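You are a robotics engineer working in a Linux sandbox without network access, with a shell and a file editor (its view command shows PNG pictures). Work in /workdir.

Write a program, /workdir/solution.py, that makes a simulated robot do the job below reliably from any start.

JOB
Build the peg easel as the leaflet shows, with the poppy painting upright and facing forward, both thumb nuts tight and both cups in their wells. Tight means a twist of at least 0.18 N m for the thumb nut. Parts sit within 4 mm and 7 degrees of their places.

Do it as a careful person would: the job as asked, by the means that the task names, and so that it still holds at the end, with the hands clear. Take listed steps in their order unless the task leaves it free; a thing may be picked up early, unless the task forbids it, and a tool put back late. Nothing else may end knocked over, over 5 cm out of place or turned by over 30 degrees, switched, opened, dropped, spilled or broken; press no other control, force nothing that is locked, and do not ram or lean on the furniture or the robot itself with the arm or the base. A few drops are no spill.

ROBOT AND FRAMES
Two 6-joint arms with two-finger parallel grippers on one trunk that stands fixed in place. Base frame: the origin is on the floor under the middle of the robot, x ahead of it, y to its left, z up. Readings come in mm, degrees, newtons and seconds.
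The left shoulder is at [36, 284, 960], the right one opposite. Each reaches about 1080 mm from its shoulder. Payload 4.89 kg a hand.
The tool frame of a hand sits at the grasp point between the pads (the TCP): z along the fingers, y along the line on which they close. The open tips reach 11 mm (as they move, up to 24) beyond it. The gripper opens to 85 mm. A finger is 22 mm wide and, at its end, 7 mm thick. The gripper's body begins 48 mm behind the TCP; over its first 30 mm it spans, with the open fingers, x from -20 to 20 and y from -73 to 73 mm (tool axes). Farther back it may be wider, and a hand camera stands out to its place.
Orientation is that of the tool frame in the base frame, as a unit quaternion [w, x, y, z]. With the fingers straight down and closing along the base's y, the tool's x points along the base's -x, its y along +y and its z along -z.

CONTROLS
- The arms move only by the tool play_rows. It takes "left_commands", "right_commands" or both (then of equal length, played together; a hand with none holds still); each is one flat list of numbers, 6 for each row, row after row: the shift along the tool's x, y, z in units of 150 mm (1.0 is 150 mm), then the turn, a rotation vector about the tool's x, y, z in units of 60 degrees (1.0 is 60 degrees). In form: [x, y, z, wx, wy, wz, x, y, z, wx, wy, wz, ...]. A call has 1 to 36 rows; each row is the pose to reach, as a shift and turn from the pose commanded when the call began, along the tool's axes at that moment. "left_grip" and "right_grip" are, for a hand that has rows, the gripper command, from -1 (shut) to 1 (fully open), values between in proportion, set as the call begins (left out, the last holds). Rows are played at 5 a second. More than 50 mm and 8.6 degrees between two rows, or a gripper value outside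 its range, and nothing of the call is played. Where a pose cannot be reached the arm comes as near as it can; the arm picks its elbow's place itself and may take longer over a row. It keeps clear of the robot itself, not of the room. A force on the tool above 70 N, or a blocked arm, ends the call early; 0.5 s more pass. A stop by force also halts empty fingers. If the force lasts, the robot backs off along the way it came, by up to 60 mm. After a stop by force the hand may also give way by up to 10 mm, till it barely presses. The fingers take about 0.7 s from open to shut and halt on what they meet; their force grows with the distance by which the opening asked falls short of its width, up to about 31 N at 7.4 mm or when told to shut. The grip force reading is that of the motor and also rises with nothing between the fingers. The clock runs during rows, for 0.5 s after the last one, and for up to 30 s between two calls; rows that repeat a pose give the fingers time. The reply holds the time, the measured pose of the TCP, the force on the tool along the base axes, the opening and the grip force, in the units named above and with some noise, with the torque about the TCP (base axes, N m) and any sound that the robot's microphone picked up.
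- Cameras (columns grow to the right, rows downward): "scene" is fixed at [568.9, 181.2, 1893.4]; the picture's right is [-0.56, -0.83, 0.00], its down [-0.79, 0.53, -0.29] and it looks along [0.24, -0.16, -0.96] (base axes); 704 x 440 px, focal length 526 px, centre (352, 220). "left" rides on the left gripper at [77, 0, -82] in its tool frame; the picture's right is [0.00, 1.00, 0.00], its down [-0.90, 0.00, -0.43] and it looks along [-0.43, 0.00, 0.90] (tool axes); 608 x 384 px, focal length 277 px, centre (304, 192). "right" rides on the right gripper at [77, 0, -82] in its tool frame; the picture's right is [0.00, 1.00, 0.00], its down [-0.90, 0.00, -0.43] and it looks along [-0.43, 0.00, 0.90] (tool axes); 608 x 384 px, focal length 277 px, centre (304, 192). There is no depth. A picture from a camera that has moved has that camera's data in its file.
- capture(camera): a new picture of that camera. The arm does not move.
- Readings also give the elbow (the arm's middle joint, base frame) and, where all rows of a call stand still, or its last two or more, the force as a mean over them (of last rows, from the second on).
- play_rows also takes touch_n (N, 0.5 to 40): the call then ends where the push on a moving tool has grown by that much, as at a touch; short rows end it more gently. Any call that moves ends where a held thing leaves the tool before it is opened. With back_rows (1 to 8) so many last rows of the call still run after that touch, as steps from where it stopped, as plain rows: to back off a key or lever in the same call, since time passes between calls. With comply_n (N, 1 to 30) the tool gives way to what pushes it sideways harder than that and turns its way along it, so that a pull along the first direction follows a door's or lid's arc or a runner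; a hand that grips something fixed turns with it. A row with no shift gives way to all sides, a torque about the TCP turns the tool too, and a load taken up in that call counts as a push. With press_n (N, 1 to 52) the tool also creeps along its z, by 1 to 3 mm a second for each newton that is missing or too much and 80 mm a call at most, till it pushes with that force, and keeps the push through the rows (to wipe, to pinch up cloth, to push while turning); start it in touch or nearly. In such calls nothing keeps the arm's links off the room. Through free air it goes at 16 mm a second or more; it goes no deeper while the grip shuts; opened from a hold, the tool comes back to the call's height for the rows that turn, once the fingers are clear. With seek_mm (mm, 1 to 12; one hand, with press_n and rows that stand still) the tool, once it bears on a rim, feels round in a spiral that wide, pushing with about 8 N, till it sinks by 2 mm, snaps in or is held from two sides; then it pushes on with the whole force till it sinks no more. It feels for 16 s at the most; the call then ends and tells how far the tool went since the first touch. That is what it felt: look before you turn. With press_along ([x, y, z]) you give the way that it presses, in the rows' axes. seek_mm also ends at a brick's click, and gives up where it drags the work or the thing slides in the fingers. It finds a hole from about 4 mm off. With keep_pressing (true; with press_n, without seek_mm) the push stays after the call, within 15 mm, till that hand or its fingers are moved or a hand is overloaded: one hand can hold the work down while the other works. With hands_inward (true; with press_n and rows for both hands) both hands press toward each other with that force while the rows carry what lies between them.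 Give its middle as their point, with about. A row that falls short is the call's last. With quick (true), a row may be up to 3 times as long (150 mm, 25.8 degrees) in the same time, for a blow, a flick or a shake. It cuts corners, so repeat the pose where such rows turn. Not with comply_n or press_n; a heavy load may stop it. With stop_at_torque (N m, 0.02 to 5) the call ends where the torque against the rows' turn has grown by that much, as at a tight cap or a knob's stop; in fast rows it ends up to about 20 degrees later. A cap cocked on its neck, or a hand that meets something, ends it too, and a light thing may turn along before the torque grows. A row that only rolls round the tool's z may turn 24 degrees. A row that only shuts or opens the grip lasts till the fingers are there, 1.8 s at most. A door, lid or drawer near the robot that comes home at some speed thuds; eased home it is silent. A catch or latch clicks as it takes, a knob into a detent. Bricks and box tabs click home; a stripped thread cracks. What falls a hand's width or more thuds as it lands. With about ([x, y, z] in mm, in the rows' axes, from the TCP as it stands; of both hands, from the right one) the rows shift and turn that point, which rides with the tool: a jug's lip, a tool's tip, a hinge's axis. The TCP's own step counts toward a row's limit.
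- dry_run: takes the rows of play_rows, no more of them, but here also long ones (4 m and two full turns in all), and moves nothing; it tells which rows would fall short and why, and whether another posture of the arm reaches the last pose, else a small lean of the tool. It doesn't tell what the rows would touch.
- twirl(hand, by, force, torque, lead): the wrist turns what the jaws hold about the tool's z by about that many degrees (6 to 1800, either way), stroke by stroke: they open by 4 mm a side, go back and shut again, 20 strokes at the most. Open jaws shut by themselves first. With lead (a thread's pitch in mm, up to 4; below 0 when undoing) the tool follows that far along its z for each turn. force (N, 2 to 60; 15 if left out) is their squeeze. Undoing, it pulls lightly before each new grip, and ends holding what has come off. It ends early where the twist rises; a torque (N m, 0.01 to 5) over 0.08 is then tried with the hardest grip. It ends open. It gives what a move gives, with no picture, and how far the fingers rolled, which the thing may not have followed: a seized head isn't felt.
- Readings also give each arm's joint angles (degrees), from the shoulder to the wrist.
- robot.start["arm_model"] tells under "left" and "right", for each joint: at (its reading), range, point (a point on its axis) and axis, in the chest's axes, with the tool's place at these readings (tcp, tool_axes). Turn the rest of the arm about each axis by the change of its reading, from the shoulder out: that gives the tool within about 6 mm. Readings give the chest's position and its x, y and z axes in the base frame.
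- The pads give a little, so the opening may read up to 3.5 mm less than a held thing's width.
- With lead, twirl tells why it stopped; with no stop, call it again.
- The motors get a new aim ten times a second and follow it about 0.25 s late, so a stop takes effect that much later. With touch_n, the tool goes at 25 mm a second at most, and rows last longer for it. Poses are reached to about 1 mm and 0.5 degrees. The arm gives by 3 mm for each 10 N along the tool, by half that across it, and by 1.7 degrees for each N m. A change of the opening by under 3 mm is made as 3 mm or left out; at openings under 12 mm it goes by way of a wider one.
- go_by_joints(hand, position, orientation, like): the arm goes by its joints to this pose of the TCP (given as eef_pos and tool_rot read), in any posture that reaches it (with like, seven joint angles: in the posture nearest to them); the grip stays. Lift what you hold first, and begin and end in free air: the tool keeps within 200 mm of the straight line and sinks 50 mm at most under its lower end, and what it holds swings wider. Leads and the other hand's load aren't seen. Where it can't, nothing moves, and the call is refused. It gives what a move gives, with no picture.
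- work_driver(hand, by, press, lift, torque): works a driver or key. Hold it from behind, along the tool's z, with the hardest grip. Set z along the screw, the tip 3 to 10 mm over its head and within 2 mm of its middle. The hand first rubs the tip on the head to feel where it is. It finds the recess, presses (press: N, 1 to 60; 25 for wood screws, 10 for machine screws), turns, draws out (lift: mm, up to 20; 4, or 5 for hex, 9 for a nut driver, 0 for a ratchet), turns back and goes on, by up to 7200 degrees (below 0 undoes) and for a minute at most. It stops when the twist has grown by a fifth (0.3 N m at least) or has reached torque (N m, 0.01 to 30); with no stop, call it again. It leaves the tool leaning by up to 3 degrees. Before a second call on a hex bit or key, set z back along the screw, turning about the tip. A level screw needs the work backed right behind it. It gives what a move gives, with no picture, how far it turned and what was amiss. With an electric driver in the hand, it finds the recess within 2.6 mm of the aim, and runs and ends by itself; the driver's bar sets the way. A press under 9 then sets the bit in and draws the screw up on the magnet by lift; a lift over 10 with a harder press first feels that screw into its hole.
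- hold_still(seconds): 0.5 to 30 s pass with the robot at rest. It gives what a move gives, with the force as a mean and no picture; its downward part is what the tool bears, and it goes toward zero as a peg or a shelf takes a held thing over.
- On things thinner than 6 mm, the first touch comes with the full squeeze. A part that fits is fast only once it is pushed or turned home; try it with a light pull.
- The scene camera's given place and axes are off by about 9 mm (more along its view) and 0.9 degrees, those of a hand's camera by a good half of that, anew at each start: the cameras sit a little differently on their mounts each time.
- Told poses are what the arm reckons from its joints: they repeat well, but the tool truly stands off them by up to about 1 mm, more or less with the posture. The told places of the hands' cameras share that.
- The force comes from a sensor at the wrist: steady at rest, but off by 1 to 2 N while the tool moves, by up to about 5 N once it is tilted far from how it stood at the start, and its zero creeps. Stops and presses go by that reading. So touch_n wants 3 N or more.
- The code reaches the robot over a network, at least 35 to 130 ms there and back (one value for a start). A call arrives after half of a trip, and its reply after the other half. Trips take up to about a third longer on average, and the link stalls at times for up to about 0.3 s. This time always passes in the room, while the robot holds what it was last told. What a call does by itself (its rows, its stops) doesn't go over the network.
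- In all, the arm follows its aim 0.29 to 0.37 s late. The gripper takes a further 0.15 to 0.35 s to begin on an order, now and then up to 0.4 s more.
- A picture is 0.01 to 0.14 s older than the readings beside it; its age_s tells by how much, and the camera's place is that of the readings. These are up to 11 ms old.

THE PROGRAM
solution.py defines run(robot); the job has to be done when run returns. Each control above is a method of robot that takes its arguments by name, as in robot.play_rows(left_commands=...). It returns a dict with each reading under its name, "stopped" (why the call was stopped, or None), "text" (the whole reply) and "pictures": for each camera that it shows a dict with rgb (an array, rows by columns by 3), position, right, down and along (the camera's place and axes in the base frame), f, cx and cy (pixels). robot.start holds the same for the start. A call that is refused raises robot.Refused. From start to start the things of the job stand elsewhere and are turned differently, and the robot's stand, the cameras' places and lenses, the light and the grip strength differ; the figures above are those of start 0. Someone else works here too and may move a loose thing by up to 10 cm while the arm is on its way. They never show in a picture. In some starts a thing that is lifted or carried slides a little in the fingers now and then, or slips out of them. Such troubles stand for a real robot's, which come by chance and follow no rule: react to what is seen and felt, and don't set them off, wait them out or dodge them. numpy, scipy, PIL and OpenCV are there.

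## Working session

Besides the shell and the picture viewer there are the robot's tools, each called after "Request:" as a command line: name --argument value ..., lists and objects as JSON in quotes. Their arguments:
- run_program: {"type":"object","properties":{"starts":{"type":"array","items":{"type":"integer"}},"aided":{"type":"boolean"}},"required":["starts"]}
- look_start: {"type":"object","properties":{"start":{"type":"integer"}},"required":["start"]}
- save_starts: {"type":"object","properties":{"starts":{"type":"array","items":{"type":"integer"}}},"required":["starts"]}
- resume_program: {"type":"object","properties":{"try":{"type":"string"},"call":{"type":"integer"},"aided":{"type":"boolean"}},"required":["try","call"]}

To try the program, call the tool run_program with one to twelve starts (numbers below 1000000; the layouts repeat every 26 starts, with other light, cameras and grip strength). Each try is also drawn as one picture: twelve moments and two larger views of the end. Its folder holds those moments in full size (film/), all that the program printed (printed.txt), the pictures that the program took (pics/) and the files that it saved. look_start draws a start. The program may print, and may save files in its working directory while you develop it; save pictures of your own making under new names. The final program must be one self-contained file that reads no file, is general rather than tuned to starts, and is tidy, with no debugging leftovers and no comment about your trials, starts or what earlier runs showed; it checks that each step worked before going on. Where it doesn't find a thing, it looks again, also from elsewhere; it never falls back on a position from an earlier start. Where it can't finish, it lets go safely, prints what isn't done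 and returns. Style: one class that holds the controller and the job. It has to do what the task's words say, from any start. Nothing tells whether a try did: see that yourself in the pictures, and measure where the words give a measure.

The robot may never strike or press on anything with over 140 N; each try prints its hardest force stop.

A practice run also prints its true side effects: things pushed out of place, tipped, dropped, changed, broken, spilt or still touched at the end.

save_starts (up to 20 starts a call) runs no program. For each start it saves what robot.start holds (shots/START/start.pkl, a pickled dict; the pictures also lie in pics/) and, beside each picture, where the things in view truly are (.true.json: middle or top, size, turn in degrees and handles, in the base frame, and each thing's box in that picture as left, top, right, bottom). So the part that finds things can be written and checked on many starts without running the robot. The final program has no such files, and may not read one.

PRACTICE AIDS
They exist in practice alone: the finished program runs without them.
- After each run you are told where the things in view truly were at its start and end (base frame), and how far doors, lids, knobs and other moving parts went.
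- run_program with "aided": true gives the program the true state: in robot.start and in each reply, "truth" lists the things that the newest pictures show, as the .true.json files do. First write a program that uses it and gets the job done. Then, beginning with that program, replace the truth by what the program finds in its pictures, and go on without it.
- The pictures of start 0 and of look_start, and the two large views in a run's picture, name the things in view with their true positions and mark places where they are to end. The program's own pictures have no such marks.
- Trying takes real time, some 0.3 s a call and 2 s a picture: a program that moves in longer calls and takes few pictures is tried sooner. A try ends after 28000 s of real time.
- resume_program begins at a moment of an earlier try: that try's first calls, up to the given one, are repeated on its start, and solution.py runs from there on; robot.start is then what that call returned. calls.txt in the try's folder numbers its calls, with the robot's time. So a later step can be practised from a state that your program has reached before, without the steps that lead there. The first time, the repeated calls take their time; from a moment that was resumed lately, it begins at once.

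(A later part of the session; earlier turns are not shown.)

```bash
cd /workdir && ls -la . src dev runs && cat dev/build.sh && cat src/10_head.py
```

```text
.:
total 84
drwxr-xr-x 10 agent agent  4096 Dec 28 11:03 .
drwxr-xr-x 22 root  root   4096 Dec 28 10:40 ..
drwxr-xr-x  2 agent agent  4096 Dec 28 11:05 __pycache__
drwxr-xr-x  2 agent agent  4096 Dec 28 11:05 dev
drwxr-xr-x  2 agent agent  4096 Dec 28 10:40 pics
drwxr-xr-x 12 agent agent  4096 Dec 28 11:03 runs
drwxr-xr-x 28 agent agent  4096 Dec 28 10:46 shots
-rw-r--r--  1 agent agent 43009 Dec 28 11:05 solution.py
drwxr-xr-x  2 agent agent  4096 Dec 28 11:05 src
drwxr-xr-x  3 agent agent  4096 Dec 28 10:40 start0
drwxr-xr-x  2 agent agent  4096 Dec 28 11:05 tmp

dev:
total 52
drwxr-xr-x  2 agent agent 4096 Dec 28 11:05 .
drwxr-xr-x 10 agent agent 4096 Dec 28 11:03 ..
-rwxr-xr-x  1 agent agent  175 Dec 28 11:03 build.sh
-rw-r--r--  1 agent agent 1649 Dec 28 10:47 explore_base.py
-rw-r--r--  1 agent agent  898 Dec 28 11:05 lib.py
-rw-r--r--  1 agent agent 8134 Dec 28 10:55 measure.py
-rw-r--r--  1 agent agent  498 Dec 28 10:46 mont.py
-rw-r--r--  1 agent agent  983 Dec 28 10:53 ortho.py
-rw-r--r--  1 agent agent 1848 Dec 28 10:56 reach.py
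-rw-r--r--  1 agent agent  664 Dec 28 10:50 show.py
-rw-r--r--  1 agent agent  512 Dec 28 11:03 t_survey.py
-rw-r--r--  1 agent agent  290 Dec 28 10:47 truth.py

runs:
total 48
drwxr-xr-x 12 agent agent 4096 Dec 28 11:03 .
drwxr-xr-x 10 agent agent 4096 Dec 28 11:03 ..
drwxr-xr-x  3 agent agent 4096 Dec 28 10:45 002_start1
drwxr-xr-x  4 agent agent 4096 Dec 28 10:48 004_start0
drwxr-xr-x  4 agent agent 4096 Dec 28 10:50 005_start0
drwxr-xr-x  4 agent agent 4096 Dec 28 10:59 006_start0
drwxr-xr-x  4 agent agent 4096 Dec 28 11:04 007_start1
drwxr-xr-x  4 agent agent 4096 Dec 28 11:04 007_start12
drwxr-xr-x  4 agent agent 4096 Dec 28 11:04 007_start4
drwxr-xr-x  4 agent agent 4096 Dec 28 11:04 007_start6
drwxr-xr-x  4 agent agent 4096 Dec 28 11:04 007_start7
drwxr-xr-x  4 agent agent 4096 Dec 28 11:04 007_start9

src:
total 56
drwxr-xr-x  2 agent agent  4096 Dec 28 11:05 .
drwxr-xr-x 10 agent agent  4096 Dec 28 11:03 ..
-rw-r--r--  1 agent agent 14737 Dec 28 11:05 10_head.py
-rw-r--r--  1 agent agent 13298 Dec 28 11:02 20_arm.py
-rw-r--r--  1 agent agent 14974 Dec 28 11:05 30_see.py
#!/bin/bash
# build.sh [dev files...] : joins src pieces into solution.py
cd /workdir; cat src/*.py "$@" > solution.py; python3 -m py_compile solution.py && wc -l solution.py
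"""Builds the peg easel of the leaflet with two arms, their hand cameras and their force sensors.

Lengths are in mm, angles in degrees, poses are 4 x 4 matrices. The base is first set with its front
to the robot, for the uprights and the pegs, and then turned round, so that its top leans into reach.
Parts are found by fitting the edges of their models to the pictures.
"""
from types import SimpleNamespace as Record

import cv2
import numpy as np
from scipy.spatial.transform import Rotation

EYE = np.eye(4)
UP = np.array([0.0, 0.0, 1.0])
SIDES = {"left": 1, "right": -1}


# ---------------------------------------------------------------- poses

def shift(x=0.0, y=0.0, z=0.0):
    pose = np.eye(4)
    pose[:3, 3] = x, y, z
    return pose


def spin(vector):
    pose = np.eye(4)
    pose[:3, :3] = Rotation.from_rotvec(np.radians(vector)).as_matrix()
    return pose


def turn(axis, degrees):
    return spin(np.eye(3)["xyz".index(axis)] * degrees)


def twist(vector):
    return shift(*vector[:3]) @ spin(vector[3:])


def untwist(pose):
    return np.r_[pose[:3, 3], np.degrees(Rotation.from_matrix(pose[:3, :3]).as_rotvec())]


def inverse(pose):
    return np.linalg.inv(pose)


def carry(pose, points):
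    return np.asarray(points, float) @ pose[:3, :3].T + pose[:3, 3]


def length(vectors):
    return np.linalg.norm(vectors, axis=-1)


def unit(vectors):
    vectors = np.asarray(vectors, float)
    return vectors / np.maximum(length(vectors), 1e-9)[..., None]


def frame(origin, z, y):
    """The pose at origin with this z axis, and its y axis as near to y as can be."""
    pose = np.eye(4)
    z = unit(z)
    x = unit(np.cross(y, z))
    pose[:3] = np.c_[x, np.cross(z, x), z, origin]
    return pose


def angle(a, b):
    return np.degrees(np.arccos(np.clip(unit(a) @ unit(b), -1, 1)))


def apart(a, b):
    """Distance and angle between two poses."""
    step = untwist(inverse(a) @ b)
    return length(step[:3]), length(step[3:])


def spaced(a, b, spacing, least=2):
    count = max(least, int(np.ceil(length(np.subtract(b, a)) / spacing)) + 1)
    return np.linspace(a, b, count)


DOWN = turn("y", 180)


# ---------------------------------------------------------------- solids

def box(low, high, place=EYE):
    low, high = np.array(low, float), np.array(high, float)
    return place @ shift(*(low + high) / 2), (high - low) / 2


def rod(bottom, top, radius, place=EYE):
    return place @ shift(z=(bottom + top) / 2), np.array([radius, radius, (top - bottom) / 2])


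def ring(radius, count):
    """Points, tangents and outward normals of a circle about z."""
    a = (np.arange(count) + 0.5) * 2 * np.pi / count
    out = np.c_[np.cos(a), np.sin(a), 0 * a]
    return out * radius, np.cross(UP, out), out


def round_hole(place, diameter):
    points, tangents, out = ring(diameter / 2, 12 if diameter < 20 else 20)
    return carry(place, points), tangents @ place[:3, :3].T, -out @ place[:3, :3].T, place[:3, 2]


def square_hole(place, width, depth):
    points, tangents = [], []
    for quarter, (half, off) in enumerate([(width / 2, depth / 2), (depth / 2, width / 2)] * 2):
        side = place @ turn("z", 90 * quarter)
        points.append(carry(side, [[t * half, -off, 0] for t in (-0.7, -0.25, 0.25, 0.7)]))
        tangents.append(np.tile(side[:3, 0], (4, 1)))
    points, tangents = np.vstack(points), np.vstack(tangents)
    return points, tangents, np.cross(place[:3, 2], tangents), place[:3, 2]


def box_edges(place, half):
    """Rows of point, tangent, both face normals and both face widths along the edges of a box."""
    rows = []
    for k in range(3):
        i, j = (k + 1) % 3, (k + 2) % 3
        count = int(np.clip(half[k] / 3, 2, 26))
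        for a, b in ((-1, -1), (-1, 1), (1, -1), (1, 1)):
            for t in (np.arange(count) + 0.5) / count * 2 - 1:
                point = np.zeros(3)
                point[[k, i, j]] = t * (half[k] - 1), a * half[i], b * half[j]
                rows.append(np.r_[carry(place, point), place[:3, k], a * place[:3, i], b * place[:3, j],
                                  2 * half[j], 2 * half[i]])
    return np.array(rows)


def rod_edges(place, half, eye):
    """The same rows for the rims of a rod and for its sides as seen from eye."""
    radius, height = half[0], half[2]
    points, tangents, out = ring(radius, 24 if radius > 5 else 8)
    sizes = np.tile([2 * height, 2 * radius], (len(out), 1))
    rows = [np.c_[points + s * height * UP, tangents, out, 0 * out + s * UP, sizes] for s in (-1, 1)]
    eye = carry(inverse(place), eye)
    if length(eye[:2]) > radius * 1.05:
        for s in (-1, 1):
            a = np.arctan2(eye[1], eye[0]) + s * np.arccos(radius / length(eye[:2]))
            side = np.array([np.cos(a), np.sin(a), 0])
            to_eye = unit(eye * [1, 1, 0] - radius * side)
            rows += [np.r_[radius * side + z * UP, UP, side + to_eye, side - to_eye, 99, 99][None]
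                     for z in spaced(1.5 - height, height - 1.5, 2.5)]
    rows = np.vstack(rows)
    rows[:, :12] = (rows[:, :12].reshape(-1, 4, 3) @ place[:3, :3].T).reshape(-1, 12)
    rows[:, :3] += place[:3, 3]
    return rows


def hidden(points, eye, place, half, is_rod=False):
    """Which points the solid hides from eye."""
    back = inverse(place)
    start = carry(back, points)
    way = carry(back, eye) - start
    way[np.abs(way) < 1e-9] = 1e-9
    half = half - 0.25
    a, b = (-half - start) / way, (half - start) / way
    enter, leave = np.minimum(a, b).max(1), np.maximum(a, b).min(1)
    if is_rod:
        square = (way[:, :2] ** 2).sum(1)
        middle = -(start[:, :2] * way[:, :2]).sum(1) / square
        span = np.sqrt(np.maximum(middle ** 2 - ((start[:, :2] ** 2).sum(1) - half[0] ** 2) / square, 0))
        enter, leave = np.maximum(enter, middle - span), np.minimum(leave, middle + span)
    return np.maximum(enter, 0) < np.minimum(leave, 1)


def distances(points, place, half, is_rod=False):
    """Distances from a solid's surface, negative inside."""
    local = np.abs((points - place[:3, 3]) @ place[:3, :3])
    over = np.stack([length(local[..., :2]) - half[0], local[..., 2] - half[2]], -1) if is_rod else local - half
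    return length(np.maximum(over, 0)) + np.minimum(over.max(-1), 0)


def shape(name, boxes=(), rods=(), holes=(), rests=(EYE,), twins=(EYE,), colour="wood"):
    """A model: its solids, the edges that a picture shows, how it can lie and its equivalent poses."""
    edges, cloud = [np.zeros((0, 14))], []
    for k, (place, half) in enumerate(boxes):
        rows = box_edges(place, half)
        for other in list(boxes[:k]) + list(boxes[k + 1:]):
            rows = rows[distances(rows[:, :3], *other) > 0.3]
        edges.append(rows)
        cloud += [rows[::2, :3], carry(place, half * (np.indices((2, 2, 2)).reshape(3, -1).T * 2 - 1))]
    for place, half in rods:
        cloud += [carry(place, ring(half[0], 12)[0] + z * half[2] * UP) for z in (-1, 0, 1)]
    cloud = np.vstack(cloud)
    middle = (cloud.min(0) + cloud.max(0)) / 2
    rests = [shift(*-carry(rest, middle)[:2], -carry(rest, cloud)[:, 2].min()) @ rest for rest in rests]
    return Record(name=name, boxes=boxes, rods=rods, holes=holes, edges=np.vstack(edges), cloud=cloud, middle=middle,
                  radius=length(cloud - middle).max(), rests=rests, twins=twins, colour=colour, round=not boxes,
                  solids=[(*s, False) for s in boxes] + [(*s, True) for s in rods], grasps=[])


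def outline(model, eye, focal):
    """Points, tangents, outward directions and kinds (0 crease, 1 silhouette, 2 hole) of the visible edges."""
    rows = np.vstack([model.edges] + [rod_edges(place, half, eye) for place, half in model.rods])
    sight = eye - rows[:, :3]
    facing = np.c_[(sight * rows[:, 6:9]).sum(1), (sight * rows[:, 9:12]).sum(1)]
    pixels = focal * facing * rows[:, 12:] / (sight ** 2).sum(1)[:, None]
    seen = (facing > 0).any(1) & ~((facing > 0).all(1) & (pixels.min(1) < 2.5))
    rows, facing = rows[seen], facing[seen]
    parts = [(rows[:, :3], rows[:, 3:6], rows[:, 6:9] + rows[:, 9:12], 1 - (facing > 0).all(1))]
    for points, tangents, out, normal in model.holes:
        if unit(eye - points[0]) @ normal > 0.3:
            parts.append((points, tangents, out, np.full(len(points), 2)))
    points, tangents, out, kinds = (np.concatenate(p) for p in zip(*parts))
    seen = ~np.any([hidden(points, eye, *solid) for solid in model.solids], axis=0)
    return points[seen], tangents[seen], out[seen], kinds[seen]


# ---------------------------------------------------------------- the hand

LENS = frame([76.6, 0, -81.6], [-0.4302, 0, 0.9027], [-0.9027, 0, -0.4302])


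def tip(gap):
    """How far the fingertips reach beyond the TCP at this opening."""
    return np.sqrt(57.15 ** 2 - (gap / 2 - 6) ** 2) - 33.15


def hand_balls(gap):
    """Rows of centre and radius of balls that fill the hand, in the tool frame."""
    y, z = gap / 2, tip(gap)
    knuckle = -68 - 20 * (gap / 85) ** 2
    finger = [(x, y + 3.5, z - d, 3.5) for x in (-7.5, 0, 7.5) for d in (3.5, 11, 19, 27, 34)]
    finger += [(x, y + t, z, 0) for x in (-11, 11) for t in (0, 7)]
    finger += [(x, y + 7.5, z - d, 6) for x in (-5, 5) for d in (13, 23, 33)]
    finger += [(x, y + 10, z - 48, 11) for x in (-9, 9)] + [(x, y / 2 + 11, z / 2 - 65, 11) for x in (-9, 9)]
    finger += [(0, y + 23, z - 52, 13), (0, y / 2 + 40, (z - 52 + knuckle) / 2, 14), (0, 56, knuckle, 14),
               (0, 13, -68, 21), (0, 22, -88, 22), (84, 7, -98, 19)]
    finger = np.array(finger, float)
    body = [(0, 0, -d, 42) for d in (122, 148, 175, 205)] + [(0, 0, -242, 50), (0, 0, -265, 48),
                                                             (-44, 0, -102, 25), (55, 0, -115, 10)]
    return np.vstack([finger, finger * [1, -1, 1, 1], body])


def finger_mask(gap, lens, picture):
    """Where a hand's picture shows its own fingers."""
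    y, z = gap / 2, tip(gap)
    pieces = [[(11.5, y - 0.3, z + 0.5), (11.5, y + 8, z + 0.5), (11.5, y - 0.3, z - 38), (11.5, y + 8, z - 38)],
              [(11, y + 2, z - 6), (11, y + 14, z - 6), (11, y + 2, z - 45), (11, y + 16, z - 45)],
              [(20, y + 1, z - 38), (20, y + 18, z - 38), (20, 2, -70), (20, 22, -70)],
              [(15, y + 8, z - 38), (15, y + 33, z - 43), (15, 70, -72), (15, y + 8, z - 60)]]
    mask = np.zeros(picture.rgb.shape[:2], np.uint8)
    for piece in pieces:
        corners = np.vstack([piece, np.array(piece) * [-1, 1, 1]])
        for side in (1, -1):
            pixels = project(picture, lens, corners * [1, side, 1])[0]
            cv2.fillConvexPoly(mask, cv2.convexHull(np.int32(np.round(pixels))), 1)
    return mask


def pinches(place, size, width, spots, tilts, faces=(0,), deepest=22.0):
    """Grasps that close along place's y on a block of this size in x and z, from its faces (0 is the top)."""
    grasps = []
    for face in faces:
        side = place @ turn("y", face)
        height = size[1] if face % 180 == 0 else size[0]
        depth = min(height - 2.5, deepest)
        for tilt in tilts:
            corner = 11 * abs(np.sin(np.radians(tilt)))
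            for spot in spots:
                tool = shift(z=height / 2 - depth + corner) @ turn("y", 180 + tilt) @ shift(z=-tip(width))
                middle = carry(tool, [0, 0, tip(width) - min(depth, 20) / 2])
                for roll in (0, 180):
                    grasps.append(Record(pose=side @ shift(spot - middle[0]) @ tool @ turn("z", roll), width=width,
                                         spot=spot, tilt=tilt, face=face, cost=0.0))
    return grasps


# ---------------------------------------------------------------- the kit

LEAN = 12.0
MAST = shift(0, 14.6, 55) @ turn("x", -LEAN)
SOCKET_DEPTH = 34.0
BOARD_THICKNESS = 6.0
ALL_ROUND = [turn("z", a) for a in range(0, 360, 15)]
ON_ALL_SIDES = [turn("x", a) for a in (0, 180, 90, -90)]

BASE = shape(
    "base",
    [box((-110, -19, -44.5), (110, 19, 0), MAST), box((-110, -102.5, 16), (110, -54.5, 30))]
    + [box((x - 10.6, -102, 0), (x + 10.6, 102, 16)) for x in (-89.8, 89.8)],
    holes=[square_hole(MAST @ shift(x), 20.2, 16) for x in (-60, 60)]
    + [round_hole(shift(x, -78.5, 30), 34.2) for x in (-45, 45)])
UPRIGHT = shape(
    "upright", [box((-10, -8, 0), (10, 8, 239))], [rod(239, 270, 2.5)],
    [round_hole(turn("x", 90 * s) @ shift(0, 56 * s, 8), 6.5) for s in (1, -1)],
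    rests=[turn("x", -90), turn("y", 90)], twins=[EYE, turn("z", 180)])
LEDGE = shape(
    "ledge", [box((-110, -27, 0), (110, 27, 20)), box((-110, -27, 20), (110, -17.5, 29))],
    holes=[square_hole(shift(x, 11, z) @ turn("x", a), 20.7, 16.6) for x in (-60, 60) for z, a in ((20, 0), (0, 180))],
    rests=[EYE, turn("x", 169), turn("x", 90), turn("x", -90)])
HOLDER = shape(
    "holder", [box((-80, -27, 9), (80, 27, 23)), box((-80, -27, 0), (80, -19.5, 9)), box((-80, 20, 0), (80, 27, 9))],
    holes=[square_hole(shift(x, 11, z) @ turn("x", a), 20.7, 16.6) for x in (-60, 60) for z, a in ((23, 0), (9, 180))],
    rests=ON_ALL_SIDES)
RAIL = shape(
    "rail", [box((-80, -12, 0), (80, 12, 16))],
    holes=[round_hole(shift(x, 0, z) @ turn("x", a), 8.6) for x in (-60, 60) for z, a in ((16, 0), (0, 180))],
    rests=[EYE, turn("x", 90)], twins=[EYE, turn("z", 180)])
PAINTING = shape("painting", [box((-90, -8, 0), (90, 8, 130))], colour="canvas")
PEG = shape("peg", rods=[rod(0, 18, 7.8), rod(-24, 0, 3), rod(-26, -24, 2)],
            rests=[turn("y", 90), EYE, turn("y", 180)], twins=ALL_ROUND, colour="red")
NUT = shape("nut", rods=[rod(4, 14, 12.7), rod(0, 4, 8)],
            holes=[round_hole(shift(z=14), 6), round_hole(turn("x", 180), 6)],
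            rests=[EYE, turn("y", 90), turn("y", 180)], twins=ALL_ROUND, colour="brass")
CUP = shape("cup", rods=[rod(0, 28.5, 16.5), rod(28.5, 30, 17.2)],
            rests=[EYE, turn("y", 90), turn("y", 180)], twins=ALL_ROUND, colour="metal")
BLOCK = shape("peg block", [box((-40.5, -13, 0), (40.5, 13, 30))],
              holes=[round_hole(shift(x, 0, 30), 7) for x in (-27, 27)])
BOARD = shape("parts board", [box((-150, -130, 0), (150, 130, BOARD_THICKNESS)),
                              box((140, -130, BOARD_THICKNESS), (150, 130, 18))], colour="board")


# ---------------------------------------------------------------- pictures

def project(picture, lens, points):
    """Pixels and depths of points, seen from the pose lens."""
    local = (np.asarray(points, float) - lens[:3, 3]) @ lens[:3, :3]
    return picture.centre + picture.f * local[..., :2] / np.maximum(local[..., 2:], 1), local[..., 2]


def sample(image, pixels):
    pixels = np.float32(pixels)
    return cv2.remap(image, pixels[..., 0], pixels[..., 1], cv2.INTER_CUBIC, borderMode=cv2.BORDER_REPLICATE)
```

```bash
cd /workdir && cat src/20_arm.py
```

```text
class Setback(Exception):
    """A step did not work out."""


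class EaselBuilder:
    def __init__(self, robot):
        self.robot = robot
        self.reading = dict(robot.start)
        self.random = np.random.default_rng(0)
        self.links = {side: self.measure_links(side) for side in SIDES}
        self.aim = {side: self.tool(side) for side in SIDES}
        self.mount = {side: np.eye(4) for side in SIDES}
        self.held = {side: None for side in SIDES}
        self.things = []
        self.table = Record(height=740.0, near=None, far=None)

    # ------------------------------------------------------------ kinematics

    def measure_links(self, side):
        model = self.robot.start["arm_model"][side]
        point, across = np.array(model["point"], float), np.array(model["axis"][1], float)
        flat = point - np.outer(point @ across, across)
        down = np.array(model["tool_axes"][2], float)
        wrist = point[5] + unit(model["axis"][5]) * (unit(model["axis"][5]) @ (point[6] - point[5]))
        return Record(root=point[0] + self.robot.start["chest position"], upper=length(flat[3] - flat[1]),
                      fore=length(flat[4] - flat[3]), offset=(wrist - point[0]) @ across,
                      wrist=length(wrist - point[5]), hand=(model["tcp"] - wrist) @ down,
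                      limits=np.delete(np.array(model["range"], float), 2, axis=0))

    def solve_joints(self, side, poses):
        """Joint angles for tool poses, and how many mm of reach are to spare (negative: out of reach)."""
        arm, sign = self.links[side], SIDES[side]
        poses = np.asarray(poses)
        x, z = poses[..., :3, 0], poses[..., :3, 2]
        wrist = poses[..., :3, 3] - arm.hand * z - arm.root
        heading = np.arctan2(wrist[..., 1], wrist[..., 0])
        heading = heading - np.arcsin(np.clip(arm.offset / length(wrist[..., :2]), -1, 1))
        ahead = np.stack([np.cos(heading), np.sin(heading), 0 * heading], -1)
        across = np.cross(UP, ahead)
        link = unit(np.cross(z, across))
        end = wrist - arm.wrist * link
        out, up = (end * ahead).sum(-1), end[..., 2]
        span = np.hypot(out, up)
        elbow = np.arccos(np.clip((span ** 2 - arm.upper ** 2 - arm.fore ** 2) / (2 * arm.upper * arm.fore), -1, 1))
        shoulder = np.arctan2(out, up) - np.arctan2(arm.fore * np.sin(elbow), arm.upper + arm.fore * np.cos(elbow))
        pitch = shoulder + elbow + np.pi / 2 - np.arctan2((link * ahead).sum(-1), link[..., 2])
        swing = np.arccos(np.clip(-sign * (z * across).sum(-1), -1, 1))
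        roll = -sign * np.arctan2((np.cross(x, link) * z).sum(-1), -(link * x).sum(-1))
        joints = np.degrees(np.stack([-sign * heading, shoulder, elbow, pitch, swing, roll], -1))
        joints[..., 3] = (joints[..., 3] + 75) % 360 - 75
        allowed = ((joints > arm.limits[:, 0] + 6) & (joints < arm.limits[:, 1] - 6)).all(-1)
        allowed &= (np.sin(swing) > 0.4) & (joints[..., 3] > 25) & (joints[..., 2] < 145)
        return joints, np.where(allowed, arm.upper + arm.fore - span - 3, -99.0)

    def arm_at(self, side, joints):
        """The tool's pose at these joint angles, and balls that fill the arm behind the hand."""
        arm, sign = self.links[side], SIDES[side]
        heading, shoulder, elbow, pitch, swing, roll = np.radians(joints)
        ahead = np.array([np.cos(heading), -sign * np.sin(heading), 0])
        across = np.array([-ahead[1], ahead[0], 0])
        upper, fore, link, normal = (np.sin(a) * ahead + np.cos(a) * UP for a in (
            shoulder, shoulder + elbow, shoulder + elbow - pitch + np.pi / 2, shoulder + elbow - pitch + np.pi))
        bend = arm.root + arm.upper * upper
        end = bend + arm.fore * fore
        knuckle = end + arm.offset * across
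        z = np.sin(swing) * normal - sign * np.cos(swing) * across
        x = -np.cos(roll) * link + sign * np.sin(roll) * np.cross(z, link)
        pose = np.eye(4)
        pose[:3] = np.c_[x, np.cross(z, x), z, knuckle + arm.wrist * link + arm.hand * z]
        balls = [np.r_[bend + t * arm.fore * fore, 62 - 16 * t] for t in np.linspace(0, 1, 10)]
        balls += [np.r_[end + t * arm.offset * across, 50] for t in (-0.2, 0.3, 0.65, 1)]
        balls += [np.r_[knuckle + t * link, 48] for t in (-25, 50)]
        balls += [np.r_[bend + arm.offset * across, 70]]
        return pose, np.array(balls)

    # ------------------------------------------------------------ readings and calls

    def tool(self, side):
        pose = shift(*self.reading[side + "_eef_pos"])
        pose[:3, :3] = Rotation.from_quat(np.roll(self.reading[side + "_tool_rot"], -1)).as_matrix()
        return pose

    def gap(self, side):
        return float(np.clip(self.reading[side + "_finger_gap"], 0, 85))

    def call(self, control, **arguments):
        try:
            reply = getattr(self.robot, control)(**arguments)
        except self.robot.Refused as refusal:
            raise Setback(f"{control} was refused: {refusal}") from None
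        self.reading.update(reply)
        for side, thing in self.held.items():
            if thing:
                thing.pose = self.tool(side) @ thing.grip
        return reply

    def play(self, side, poses, gap=None, **options):
        """Plays tool poses as rows, in as many calls as it takes; tells why it stopped, if it did."""
        poses = list(poses)
        if gap is not None:
            options[side + "_grip"] = float(np.clip(gap / 42.5 - 1, -1, 1))
        while poses:
            rows = np.array([untwist(inverse(self.aim[side]) @ pose) for pose in poses[:36]])
            too_far = np.flatnonzero(length(rows[:, 3:]) > 100)
            rows = rows[:too_far[0]] if len(too_far) else rows
            commands = (rows / [150, 150, 150, 60, 60, 60]).ravel().tolist()
            stopped = self.call("play_rows", **{side + "_commands": commands}, **options)["stopped"]
            self.aim[side], poses = poses[len(rows) - 1], poses[len(rows):]
            if stopped or "press_n" in options or "comply_n" in options:
                self.aim[side] = self.tool(side)
            if stopped:
                return stopped
        return None

    def line(self, side, goal, step=25.0, **options):
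        """Moves the tool straight to goal, by step mm a row."""
        start = self.aim[side]
        way = untwist(inverse(start) @ goal)
        count = int(np.ceil(max(length(way[:3]) / step, length(way[3:]) / min(step / 3, 6), 0.5)))
        return self.play(side, [start @ twist(way * (k + 1) / count) for k in range(count)], **options)

    def set_gap(self, side, gap):
        if gap == 0 or abs(gap - self.gap(side)) > 3:
            self.play(side, [self.aim[side]] * 2, gap)

    # ------------------------------------------------------------ clearance and free moves

    def body(self, side, pose, gap, load=None):
        """Balls that fill an arm with its tool at pose, and points of its load (a model and its grip)."""
        hand = hand_balls(gap)
        balls = [np.c_[carry(pose, hand[:, :3]), hand[:, 3]], self.arm_at(side, self.solve_joints(side, pose)[0])[1]]
        if load:
            points = carry(pose @ load[1], load[0])
            balls.append(np.c_[points, np.zeros(len(points))])
        return np.vstack(balls)

    def load(self, side):
        thing = self.held[side]
        return thing and (carry(inverse(thing.pose), self.cloud(thing)), thing.grip)

    def family(self, thing):
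        """A thing with all that is mounted on it."""
        return [thing] + [t for t in self.things if t.seat is not None and thing.model is BASE]

    def cloud(self, thing):
        return np.vstack([carry(self.where(t), t.model.cloud) for t in self.family(thing)])

    def where(self, thing):
        return thing.pose if thing.seat is None else self.base.pose @ thing.seat

    def room(self, balls, without=()):
        """The least distance of balls from the table, the things on it and the space of the leaflet."""
        centres, radii = balls[:, :3], balls[:, 3]
        height = centres[:, 2] - self.table.height
        before = np.maximum(self.table.near - centres[:, 0], 0) if self.table.near else 0
        least = (np.where(before > 0, np.hypot(np.maximum(height, 0), before), height) - radii).min()
        if self.table.far:
            behind = (self.table.far + 0.55 * height - centres[:, 0]) * 0.87 - radii
            least = min(least, np.maximum(behind, height - 290 - radii).min())
        for thing in self.things:
            if any(thing is t for t in without):
                continue
            pose = self.where(thing)
            near = length(centres - carry(pose, thing.model.middle)) - radii - thing.model.radius < least
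            if near.any():
                for place, half, is_rod in thing.model.solids:
                    least = min(least, (distances(centres[near], pose @ place, half, is_rod) - radii[near]).min())
        return least

    def other_arm(self, side):
        other = "left" if side == "right" else "right"
        balls = self.body(other, self.aim[other], self.gap(other), self.load(other))
        return balls[(balls[:, 3] > 10) | (np.arange(len(balls)) % 4 == 0)]

    def free_room(self, side, pose, other, gap=None):
        """The clearance of an arm and what it holds from everything else."""
        balls = self.body(side, pose, self.gap(side) if gap is None else gap, self.load(side))
        some = balls[(balls[:, 3] > 10) | (np.arange(len(balls)) % 4 == 0)]
        between = (length(some[:, None, :3] - other[:, :3]) - some[:, None, 3] - other[:, 3]).min()
        return min(between - 15, self.room(balls, self.family(self.held[side]) if self.held[side] else ()))

    def joint_leg(self, side, a, b, step):
        """Tool poses from joints a to joints b, easing in and out."""
        rough = [self.arm_at(side, a + (b - a) * t)[0] for t in np.linspace(0, 1, 9)]
        steps = np.array([apart(p, q) for p, q in zip(rough, rough[1:])]) * 8
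        count = int(np.ceil(max(steps[:, 0].max() / step, steps[:, 1].max() / min(step / 5, 7), 1)))
        speeds = np.r_[0.35, 0.7, np.ones(count - 1), 0.7, 0.35]
        return [self.arm_at(side, a + (b - a) * t)[0] for t in np.cumsum(speeds) / speeds.sum()]

    def route(self, side, goal):
        """Joint angles of the corners of a clear way to goal, or None."""
        start, other = self.aim[side], self.other_arm(side)
        (a, b), spare = self.solve_joints(side, [start, goal])
        ends = [self.free_room(side, pose, other) for pose in (start, goal)]
        if spare[1] < 0 or ends[1] < 0:
            return None
        known = {}

        def clear(p, q):
            key = (p.tobytes(), q.tobytes())
            if key not in known:
                known[key] = all(
                    self.free_room(side, pose, other) >= min(
                        20, *(room - 1 + 0.15 * apart(pose, end)[0] for room, end in zip(ends, (start, goal))))
                    for pose in self.joint_leg(side, p, q, 22))
            return known[key]

        def raised(pose):
            inward = unit((self.links[side].root - pose[:3, 3]) * [1, 1, 0])
            moves = [h * UP + d * inward for h, d in ((50, 0), (120, 0), (110, 70), (200, 60), (260, 160), (40, 150))]
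            moves += [-90 * pose[:3, 2] + h * UP for h in (0, 80)]
            joints, reach = self.solve_joints(side, [shift(*move) @ pose for move in moves])
            return list(joints[reach > 0])

        def cost(way):
            return sum(length((q - p) * [1, 1, 0.6, 0.4, 0.4, 0.3]) + 3 for p, q in zip(way, way[1:]))

        firsts, lasts = [[]] + [[q] for q in raised(start)], [[]] + [[q] for q in raised(goal)]
        middles = [[]] + [[np.r_[q[:5], roll]] for q in raised(self.rest_pose(side))[:2] for roll in (a[5], b[5])]
        for middle in middles:
            for way in sorted(([a, *f, *middle, *l, b] for f in firsts for l in lasts), key=cost):
                legs = list(zip(way, way[1:]))
                if all(clear(p, q) for p, q in legs[:1] + legs[:0:-1]):
                    return way
        return None

    def travel(self, side, goal, gap=None):
        """Takes the tool to goal by a clear way, sending the other arm aside if need be."""
        way = self.route(side, goal)
        if way is None and self.park("left" if side == "right" else "right"):
            way = self.route(side, goal)
        if way is None:
            raise Setback(f"no clear way for the {side} hand")
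        for a, b in zip(way, way[1:]):
            stopped = self.play(side, self.joint_leg(side, a, b, 28 if self.held[side] else 42))
            if stopped:
                raise Setback(f"the {side} arm was stopped: {stopped}")
        if apart(self.tool(side), goal)[0] > 6:
            self.aim[side] = self.tool(side)
            raise Setback(f"the {side} hand fell short of its goal")
        if gap is not None:
            self.set_gap(side, gap)

    def rest_pose(self, side):
        return shift(500, 470 * SIDES[side], self.table.height + 300) @ DOWN

    def park(self, side):
        if apart(self.aim[side], self.rest_pose(side))[0] < 5 or self.route(side, self.rest_pose(side)) is None:
            return False
        self.travel(side, self.rest_pose(side))
        return True
```

```bash
cd /workdir && cat src/30_see.py; cat dev/lib.py dev/truth.py dev/t_survey.py dev/show.py
```

```text
    # ------------------------------------------------------------ pictures and edge fitting

    def capture(self, side):
        shot = self.call("capture", camera=side)["pictures"][side]
        other = "left" if side == "right" else "right"
        return Record(side=side, rgb=np.asarray(shot["rgb"]), f=shot["f"], tool=self.tool(side), gap=self.gap(side),
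                      centre=np.array([shot["cx"], shot["cy"]]) - 0.5, layers={},
                      told=frame(shot["position"], shot["along"], shot["down"]),
                      tools={s: self.tool(s) for s in SIDES},
                      other=self.body(other, self.tool(other), self.gap(other)))

    def view_pose(self, target, distance, yaw, pitch):
        """The tool pose whose camera sees target a little above the fingers."""
        pose = turn("z", yaw) @ turn("y", pitch) @ DOWN
        return shift(*np.subtract(target, carry(pose @ LENS, [0, -0.12 * distance, distance]))) @ pose

    def lens(self, picture):
        return picture.told @ self.mount[picture.side]

    def layer(self, picture, name):
        """A picture prepared for one purpose: edges of some colour, or the mask of the fingers."""
        if name not in picture.layers:
            if name == "fingers":
                mask = finger_mask(picture.gap, LENS @ self.mount[picture.side], picture)
                image = cv2.dilate(mask, np.ones((7, 7), np.uint8))
            else:
                image = cv2.GaussianBlur(np.float32(picture.rgb), (0, 0), 0.7)
                r, g, b = cv2.split(image + 4)
                if name == "red":
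                    image = 260 * (r - 2 * g + b) / (r + g + b)
                elif name == "brass":
                    image = 200 * (g - b) / (g + b)
                elif name == "light":
                    image = r + g - 1.6 * b
            picture.layers[name] = image
        return picture.layers[name]

    def pose_in(self, picture, thing):
        for side, held in self.held.items():
            if held is thing:
                return (picture.told @ inverse(LENS) if side == picture.side else picture.tools[side]) @ thing.grip
        return self.where(thing)

    def in_sight(self, picture, points, without=None, border=4):
        """Which points the picture shows, hidden neither by an arm nor by a thing other than without."""
        lens = self.lens(picture)
        pixels, depth = project(picture, lens, points)
        size = np.array(picture.rgb.shape[1::-1])
        seen = (depth > 25) & (depth < 650) & ((pixels > border) & (pixels < size - 1 - border)).all(-1)
        u, v = np.int32(np.clip(pixels, 0, size - 1) + 0.5).T
        seen &= self.layer(picture, "fingers")[v, u] == 0
        eye, rays = lens[:3, 3], points[seen] - lens[:3, 3]
        balls = picture.other[picture.other[:, 3] > 3]
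        balls = balls[length(balls[:, :3] - eye) - balls[:, 3] < length(rays).max(initial=0)]
        along = np.clip(rays @ (balls[:, :3] - eye).T / (rays ** 2).sum(1)[:, None], 0, 1)
        free = (length(eye + along[..., None] * rays[:, None] - balls[:, :3]) > balls[:, 3] + 1).all(1)
        for thing in self.things:
            if thing is not without and thing.model is not BOARD and free.any():
                pose = self.pose_in(picture, thing)
                middle = carry(pose, thing.model.middle) - eye
                along = np.clip(rays @ middle / (rays ** 2).sum(1), 0, 1)
                if (length(along[:, None] * rays - middle) < thing.model.radius).any():
                    for place, half, is_rod in thing.model.solids:
                        free &= ~hidden(eye + rays, eye, pose @ place, half, is_rod)
        seen[seen] = free
        return seen

    def match(self, picture, thing, reach, slack=0):
        """The edges of the picture within reach pixels of a thing's outline, shifted as a whole by up to slack."""
        pose, lens, model = self.pose_in(picture, thing), self.lens(picture), thing.model
        points, tangents, out, kinds = outline(model, carry(inverse(pose), lens[:3, 3]), picture.f)
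        world = carry(pose, points)
        seen = self.in_sight(picture, world, thing)
        if model.colour in ("red", "brass"):
            seen &= kinds != 0
        if seen.sum() < 5:
            return None
        points, world, kinds = points[seen], world[seen], kinds[seen]
        pixels = project(picture, lens, world)[0]
        along = unit(project(picture, lens, carry(pose, points + tangents[seen]))[0] - pixels)
        normals = along[:, ::-1] * [1, -1]
        outward = project(picture, lens, carry(pose, points + out[seen]))[0] - pixels
        normals *= np.where((outward * normals).sum(1) < 0, -1, 1)[:, None]
        steps = np.arange(-reach - slack - 2, reach + slack + 2.1, 0.5)
        spots = pixels[:, None] + steps[:, None] * normals[:, None]

        def slope(name):
            profile = sum(sample(self.layer(picture, name), spots + k * along[:, None]) for k in (-0.8, 0.8))
            return (profile[:, :-2] - profile[:, 2:]) / 2

        colours = slope("colours")
        strength = length(colours)
        if model.colour == "wood":
            strength *= np.where((colours @ [1, 1, -1.6] < 0) & (kinds[:, None] > 0), 0.4, 1)
        elif model.colour in ("red", "brass"):
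            strength = np.where(kinds[:, None] == 2, np.maximum(colours.sum(2), 0) * 0.6,
                                np.maximum(slope(model.colour), 0) + 0.2 * strength)
        steps, rows = steps[1:-1], np.arange(len(points))
        centres = np.zeros(len(points))
        if slack:
            shifts = np.indices((2 * slack + 1,) * 2).reshape(2, -1).T - slack
            shifts = shifts[length(shifts) <= slack]
            soft = cv2.blur(np.float32(strength / (strength + 20)), (5, 1))
            votes = soft[rows, np.int32(np.round((shifts @ normals.T - steps[0]) * 2))].mean(1)
            centres = normals @ shifts[np.argmax(votes * (1 - 0.1 * length(shifts) / slack))]
        inner = strength[:, 1:-1]
        peaks = (inner >= strength[:, :-2]) & (inner > strength[:, 2:])
        best = 1 + np.argmax(peaks * inner * np.exp(-((steps[1:-1] - centres[:, None]) / reach) ** 2), axis=1)
        before, top, after = (strength[rows, best + k] for k in (-1, 0, 1))
        offsets = steps[best] + np.clip(0.25 * (after - before) / np.maximum(2 * top - before - after, 1e-3), -1, 1)
        found = peaks[rows, best - 1] & (top > 6) & (np.abs(offsets - centres) < reach + 0.5)
        return Record(picture=picture, thing=thing, points=points, normals=normals, offsets=offsets, kinds=kinds,
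                      pixels=pixels + offsets[:, None] * normals, weights=found * np.minimum(top / 18, 1),
                      raised=world[:, 2] > self.table.height + BOARD_THICKNESS + 3)

    def freedom(self, thing, spread, pivot=None):
        """An unknown of a fit: a thing may be off by about spread (mm and degrees) in the axes of pivot."""
        if isinstance(thing, str):
            return Record(thing=None, side=thing, spread=np.array(spread, float), start=self.mount[thing], x=np.zeros(6))
        if any(thing is held for held in self.held.values()):
            key, pivot = "grip", shift(z=12) if pivot is None else pivot
        elif thing.seat is not None:
            key, pivot = "seat", thing.seat if pivot is None else pivot
        else:
            key, pivot = "pose", shift(*carry(thing.pose, thing.model.middle)) if pivot is None else pivot
        return Record(thing=thing, side=None, key=key, spread=np.array(spread, float), pivot=pivot,
                      start=getattr(thing, key), x=np.zeros(6))

    def residuals(self, match, unknowns):
        """Pixel errors of matched edges and their slopes over the unknowns."""
        picture, thing = match.picture, match.thing
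        pose, lens = self.pose_in(picture, thing), self.lens(picture)
        world = carry(pose, match.points)
        pixels, depth = project(picture, lens, world)
        errors = ((pixels - match.pixels) * match.normals).sum(1)
        inward = -((pixels - picture.centre) * match.normals).sum(1)
        push = np.c_[match.normals * picture.f, inward] / depth[:, None] @ lens[:3, :3].T
        slopes = np.zeros((len(errors), 6 * len(unknowns)))
        for k, unknown in enumerate(unknowns):
            if unknown.side == picture.side:
                sign, pivot = -1, lens
            elif unknown.thing is thing:
                sign, pivot = 1, pose @ inverse(getattr(thing, unknown.key)) @ unknown.pivot @ shift(*unknown.x[:3])
            elif unknown.thing is not None and unknown.thing.model is BASE and thing.seat is not None:
                sign, pivot = 1, unknown.pivot @ shift(*unknown.x[:3])
            else:
                continue
            lever = np.radians(np.cross(world - pivot[:3, 3], push))
            slopes[:, 6 * k:6 * k + 6] = sign * np.c_[push @ pivot[:3, :3], lever @ pivot[:3, :3]]
        return errors, slopes

    def fit(self, pictures, unknowns, reaches=(5, 3, 2, 1.5), slack=0, also=()):
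        """Adjusts the unknowns till the outlines of their things (and of also) lie on the pictures' edges."""
        things = [u.thing for u in unknowns if u.thing] + list(also)
        prior = np.concatenate([0.5 / u.spread for u in unknowns]) ** 2
        for stage, reach in enumerate(reaches):
            matches = [self.match(p, t, reach, 0 if stage else slack) for p in pictures for t in things]
            matches = [m for m in matches if m]
            if not matches:
                break
            trust = np.concatenate([m.weights for m in matches])
            for scale in (2 + slack * (not stage), 0.6, 0.35, 0.35):
                errors, slopes = (np.concatenate(p) for p in zip(*(self.residuals(m, unknowns) for m in matches)))
                weighted = slopes.T * trust / (1 + (errors / (scale * reach)) ** 2) ** 2
                x = np.concatenate([u.x for u in unknowns])
                x -= np.linalg.solve(weighted @ slopes + np.diag(prior), weighted @ errors + prior * x)
                for unknown, part in zip(unknowns, x.reshape(-1, 6)):
                    unknown.x = part
                    if unknown.thing:
                        setattr(unknown.thing, unknown.key,
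                                unknown.pivot @ twist(part) @ inverse(unknown.pivot) @ unknown.start)
                    else:
                        self.mount[unknown.side] = unknown.start @ twist(part)
        for side, thing in self.held.items():
            if thing:
                thing.pose = self.tool(side) @ thing.grip

    def agreement(self, pictures, thing, tolerance=1.0):
        """The share of a thing's outline that lies on edges of the pictures, and how many points tell."""
        hits, total = 0.0, 0.0
        for match in filter(None, (self.match(picture, thing, 2.5) for picture in pictures)):
            worth = np.choose(match.kinds, [0.5, 1.0, 2.5]) * np.where(match.raised | (thing.model is BOARD), 1, 0.3)
            hits += (worth * match.weights * np.exp(-(match.offsets / (1.3 * tolerance)) ** 4)).sum()
            total += worth.sum()
        return hits / (total + 3), total

    # ------------------------------------------------------------ finding things

    def new_thing(self, model, pose):
        return Record(model=model, pose=pose, grip=None, seat=None)

    def from_above(self, picture, name, grid, height):
        """A layer of a picture as seen from straight above at this height, and where it is known."""
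        lens = self.lens(picture)
        points = np.dstack([*grid, np.full(grid[0].shape, height)])
        pixels, depth = project(picture, lens, points)
        size = np.array(picture.rgb.shape[1::-1])
        u, v = np.int32(np.clip(pixels, 0, size - 1)).transpose(2, 0, 1)
        known = (depth > 30) & ((pixels > 2) & (pixels < size - 3)).all(-1) & (self.layer(picture, "fingers")[v, u] == 0)
        rise = lens[2, 3] - height
        weight = known * np.clip(rise / length(points - lens[:3, 3]) - 0.45, 0, 0.4)
        return sample(cv2.GaussianBlur(self.layer(picture, name), (0, 0), 1.0), pixels), np.float32(weight)

    def grid(self, window, cell):
        (x0, y0), (x1, y1) = window
        return np.meshgrid(np.arange(x0, x1, cell), np.arange(y0, y1, cell), indexing="ij")

    def peaks(self, score, count, spacing):
        """The cells of the highest local maxima."""
        cells = np.argwhere((score >= cv2.dilate(score, np.ones((spacing, spacing), np.uint8))) & (score > 0))
        return [tuple(cell) for cell in cells[np.argsort(-score[tuple(cells.T)])[:count]]]

    def outline_guesses(self, model, rest, pictures, window, count, cell=3.0):
        """Poses at which a flat-sided model's outline from above suits the pictures."""
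        pad = int(model.radius / cell) + 2
        grid = self.grid(np.array(window) + [[-pad * cell], [pad * cell]], cell)
        points, _, out, kinds = outline(model, carry(inverse(rest), [0, 0, 9000]), 1e5)
        points, out = carry(rest, points), unit(out @ rest[:3, :3].T * [1, 1, 0])
        keep = (kinds > 0) & (length(out) > 0.5) & (points[:, 2] > 3)
        keep &= (kinds == 2) | (np.arange(len(kinds)) % 2 == 0)
        points, out = points[keep], out[keep]
        levels = 8 * np.round(points[:, 2] / 8 + 0.01) + self.table.height + (0 if model is BASE or model is BOARD else 4)
        slopes = {}
        for level in set(levels):
            total, weights = 0, 0.15
            for picture in pictures:
                image, weight = self.from_above(picture, "light", grid, level)
                slope = np.array(np.gradient(cv2.GaussianBlur(image, (0, 0), 0.8)))
                total, weights = total + slope / (np.hypot(*slope) + 10) * weight, weights + weight
            slopes[level] = np.float32(total / weights)
        rows, columns = np.array(grid[0].shape) - 2 * pad
        guesses = []
        for yaw in range(0, 360, 3):
            rotation = turn("z", yaw)
            score = np.zeros((rows, columns), np.float32)
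            cells = np.int32(np.round(carry(rotation, points)[:, :2] / cell)) + pad
            for (i, j), normal, level in zip(cells, np.float32(carry(rotation, out)), levels):
                part = slopes[level][:, i:i + rows, j:j + columns]
                score -= part[0] * normal[0] + part[1] * normal[1]
            for i, j in self.peaks(score, count, 5):
                guesses.append((score[i, j], grid[0][i + pad, j + pad], grid[1][i + pad, j + pad], yaw))
        chosen = []
        for guess in sorted(guesses, reverse=True):
            if len(chosen) < count and all(np.hypot(guess[1] - c[1], guess[2] - c[2]) > 15
                                           or abs((guess[3] - c[3] + 180) % 360 - 180) > 15 for c in chosen):
                chosen.append(guess)
        lift = 0 if model is BASE or model is BOARD else 4
        return [shift(x, y, self.table.height + lift) @ turn("z", yaw) @ rest for _, x, y, yaw in chosen]

import pickle,sys,types,time,glob; sys.path.insert(0,'/workdir'); sys.path.insert(0,'/workdir/dev')
g={}
exec(compile(''.join(open(f).read() for f in sorted(glob.glob('/workdir/src/*.py'))),'/workdir/solution.py','exec'),globals())
from mont import mont,save
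from truth import truth
np.set_printoptions(precision=2,suppress=True,linewidth=170)
def builder(s): return EaselBuilder(types.SimpleNamespace(start=pickle.load(open(f'/workdir/shots/{s%26}/start.pkl','rb'))))
def draw(b,p,things,scale=2):
    o=cv2.resize(p.rgb,None,fx=scale,fy=scale,interpolation=cv2.INTER_CUBIC)
    for t in things:
        m=b.match(p,t,2.5)
        if m:
            for u,n,f,w in zip(m.pixels,m.normals,m.offsets,m.weights):
                cv2.circle(o,tuple(np.int32((u-n*f+.5)*scale)),1,(0,0,255) if abs(f)<1 and w>.3 else (255,0,0),-1)
    return o
def yaw_of(T): return np.degrees(np.arctan2(T[1,0],T[0,0]))
import json,pickle
def truth(s):
    out=[]
    for c in ['scene','left','right']:
        for t in json.load(open(f'/workdir/shots/{s}/pics/000_{c}.true.json'))['things']:
            if not any(o['name']==t['name'] and o['centre']==t['centre'] for o in out): out.append(t)
    return out

def run(robot):
    import pickle
    b=EaselBuilder(robot); pics=[]
    for side,s in SIDES.items():
        b.park('left' if side=='right' else 'right')
        for (x,y),d,yaw,pitch in VIEWS:
            T=b.view_pose([x,y*s,750],d,yaw*s,pitch); b.travel(side,T); b.play(side,[T]); p=b.capture(side); p.aim=T; pics.append(p)
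    pickle.dump(pics,open('survey.pkl','wb'))
VIEWS=[((800,440),330,-10,8),((840,280),300,-80,5),((830,40),320,-70,-12),((810,60),320,0,0),((820,90),290,100,8),((800,300),320,70,12)]
import sys; sys.path.insert(0,'/workdir/dev')
from mont import *
import argparse
a=argparse.ArgumentParser(); a.add_argument('files',nargs='+'); a.add_argument('-s',type=float,default=1.2); a.add_argument('-c',type=int,default=2); a.add_argument('-o',default='/workdir/tmp/m.png'); a.add_argument('-r',action='store_true'); a.add_argument('-b',type=int,nargs=4)
a=a.parse_args()
ims=[]
for f in a.files:
    i=cv2.imread(f)[...,::-1]
    if a.b: i=i[a.b[1]:a.b[3],a.b[0]:a.b[2]]
    if a.r: i=i[::-1,::-1]
    ims.append(cv2.resize(i,None,fx=a.s,fy=a.s,interpolation=cv2.INTER_CUBIC))
save(a.o,mont(ims,min(a.c,len(ims)),[f.split('/')[-1][:-4] for f in a.files]))
```

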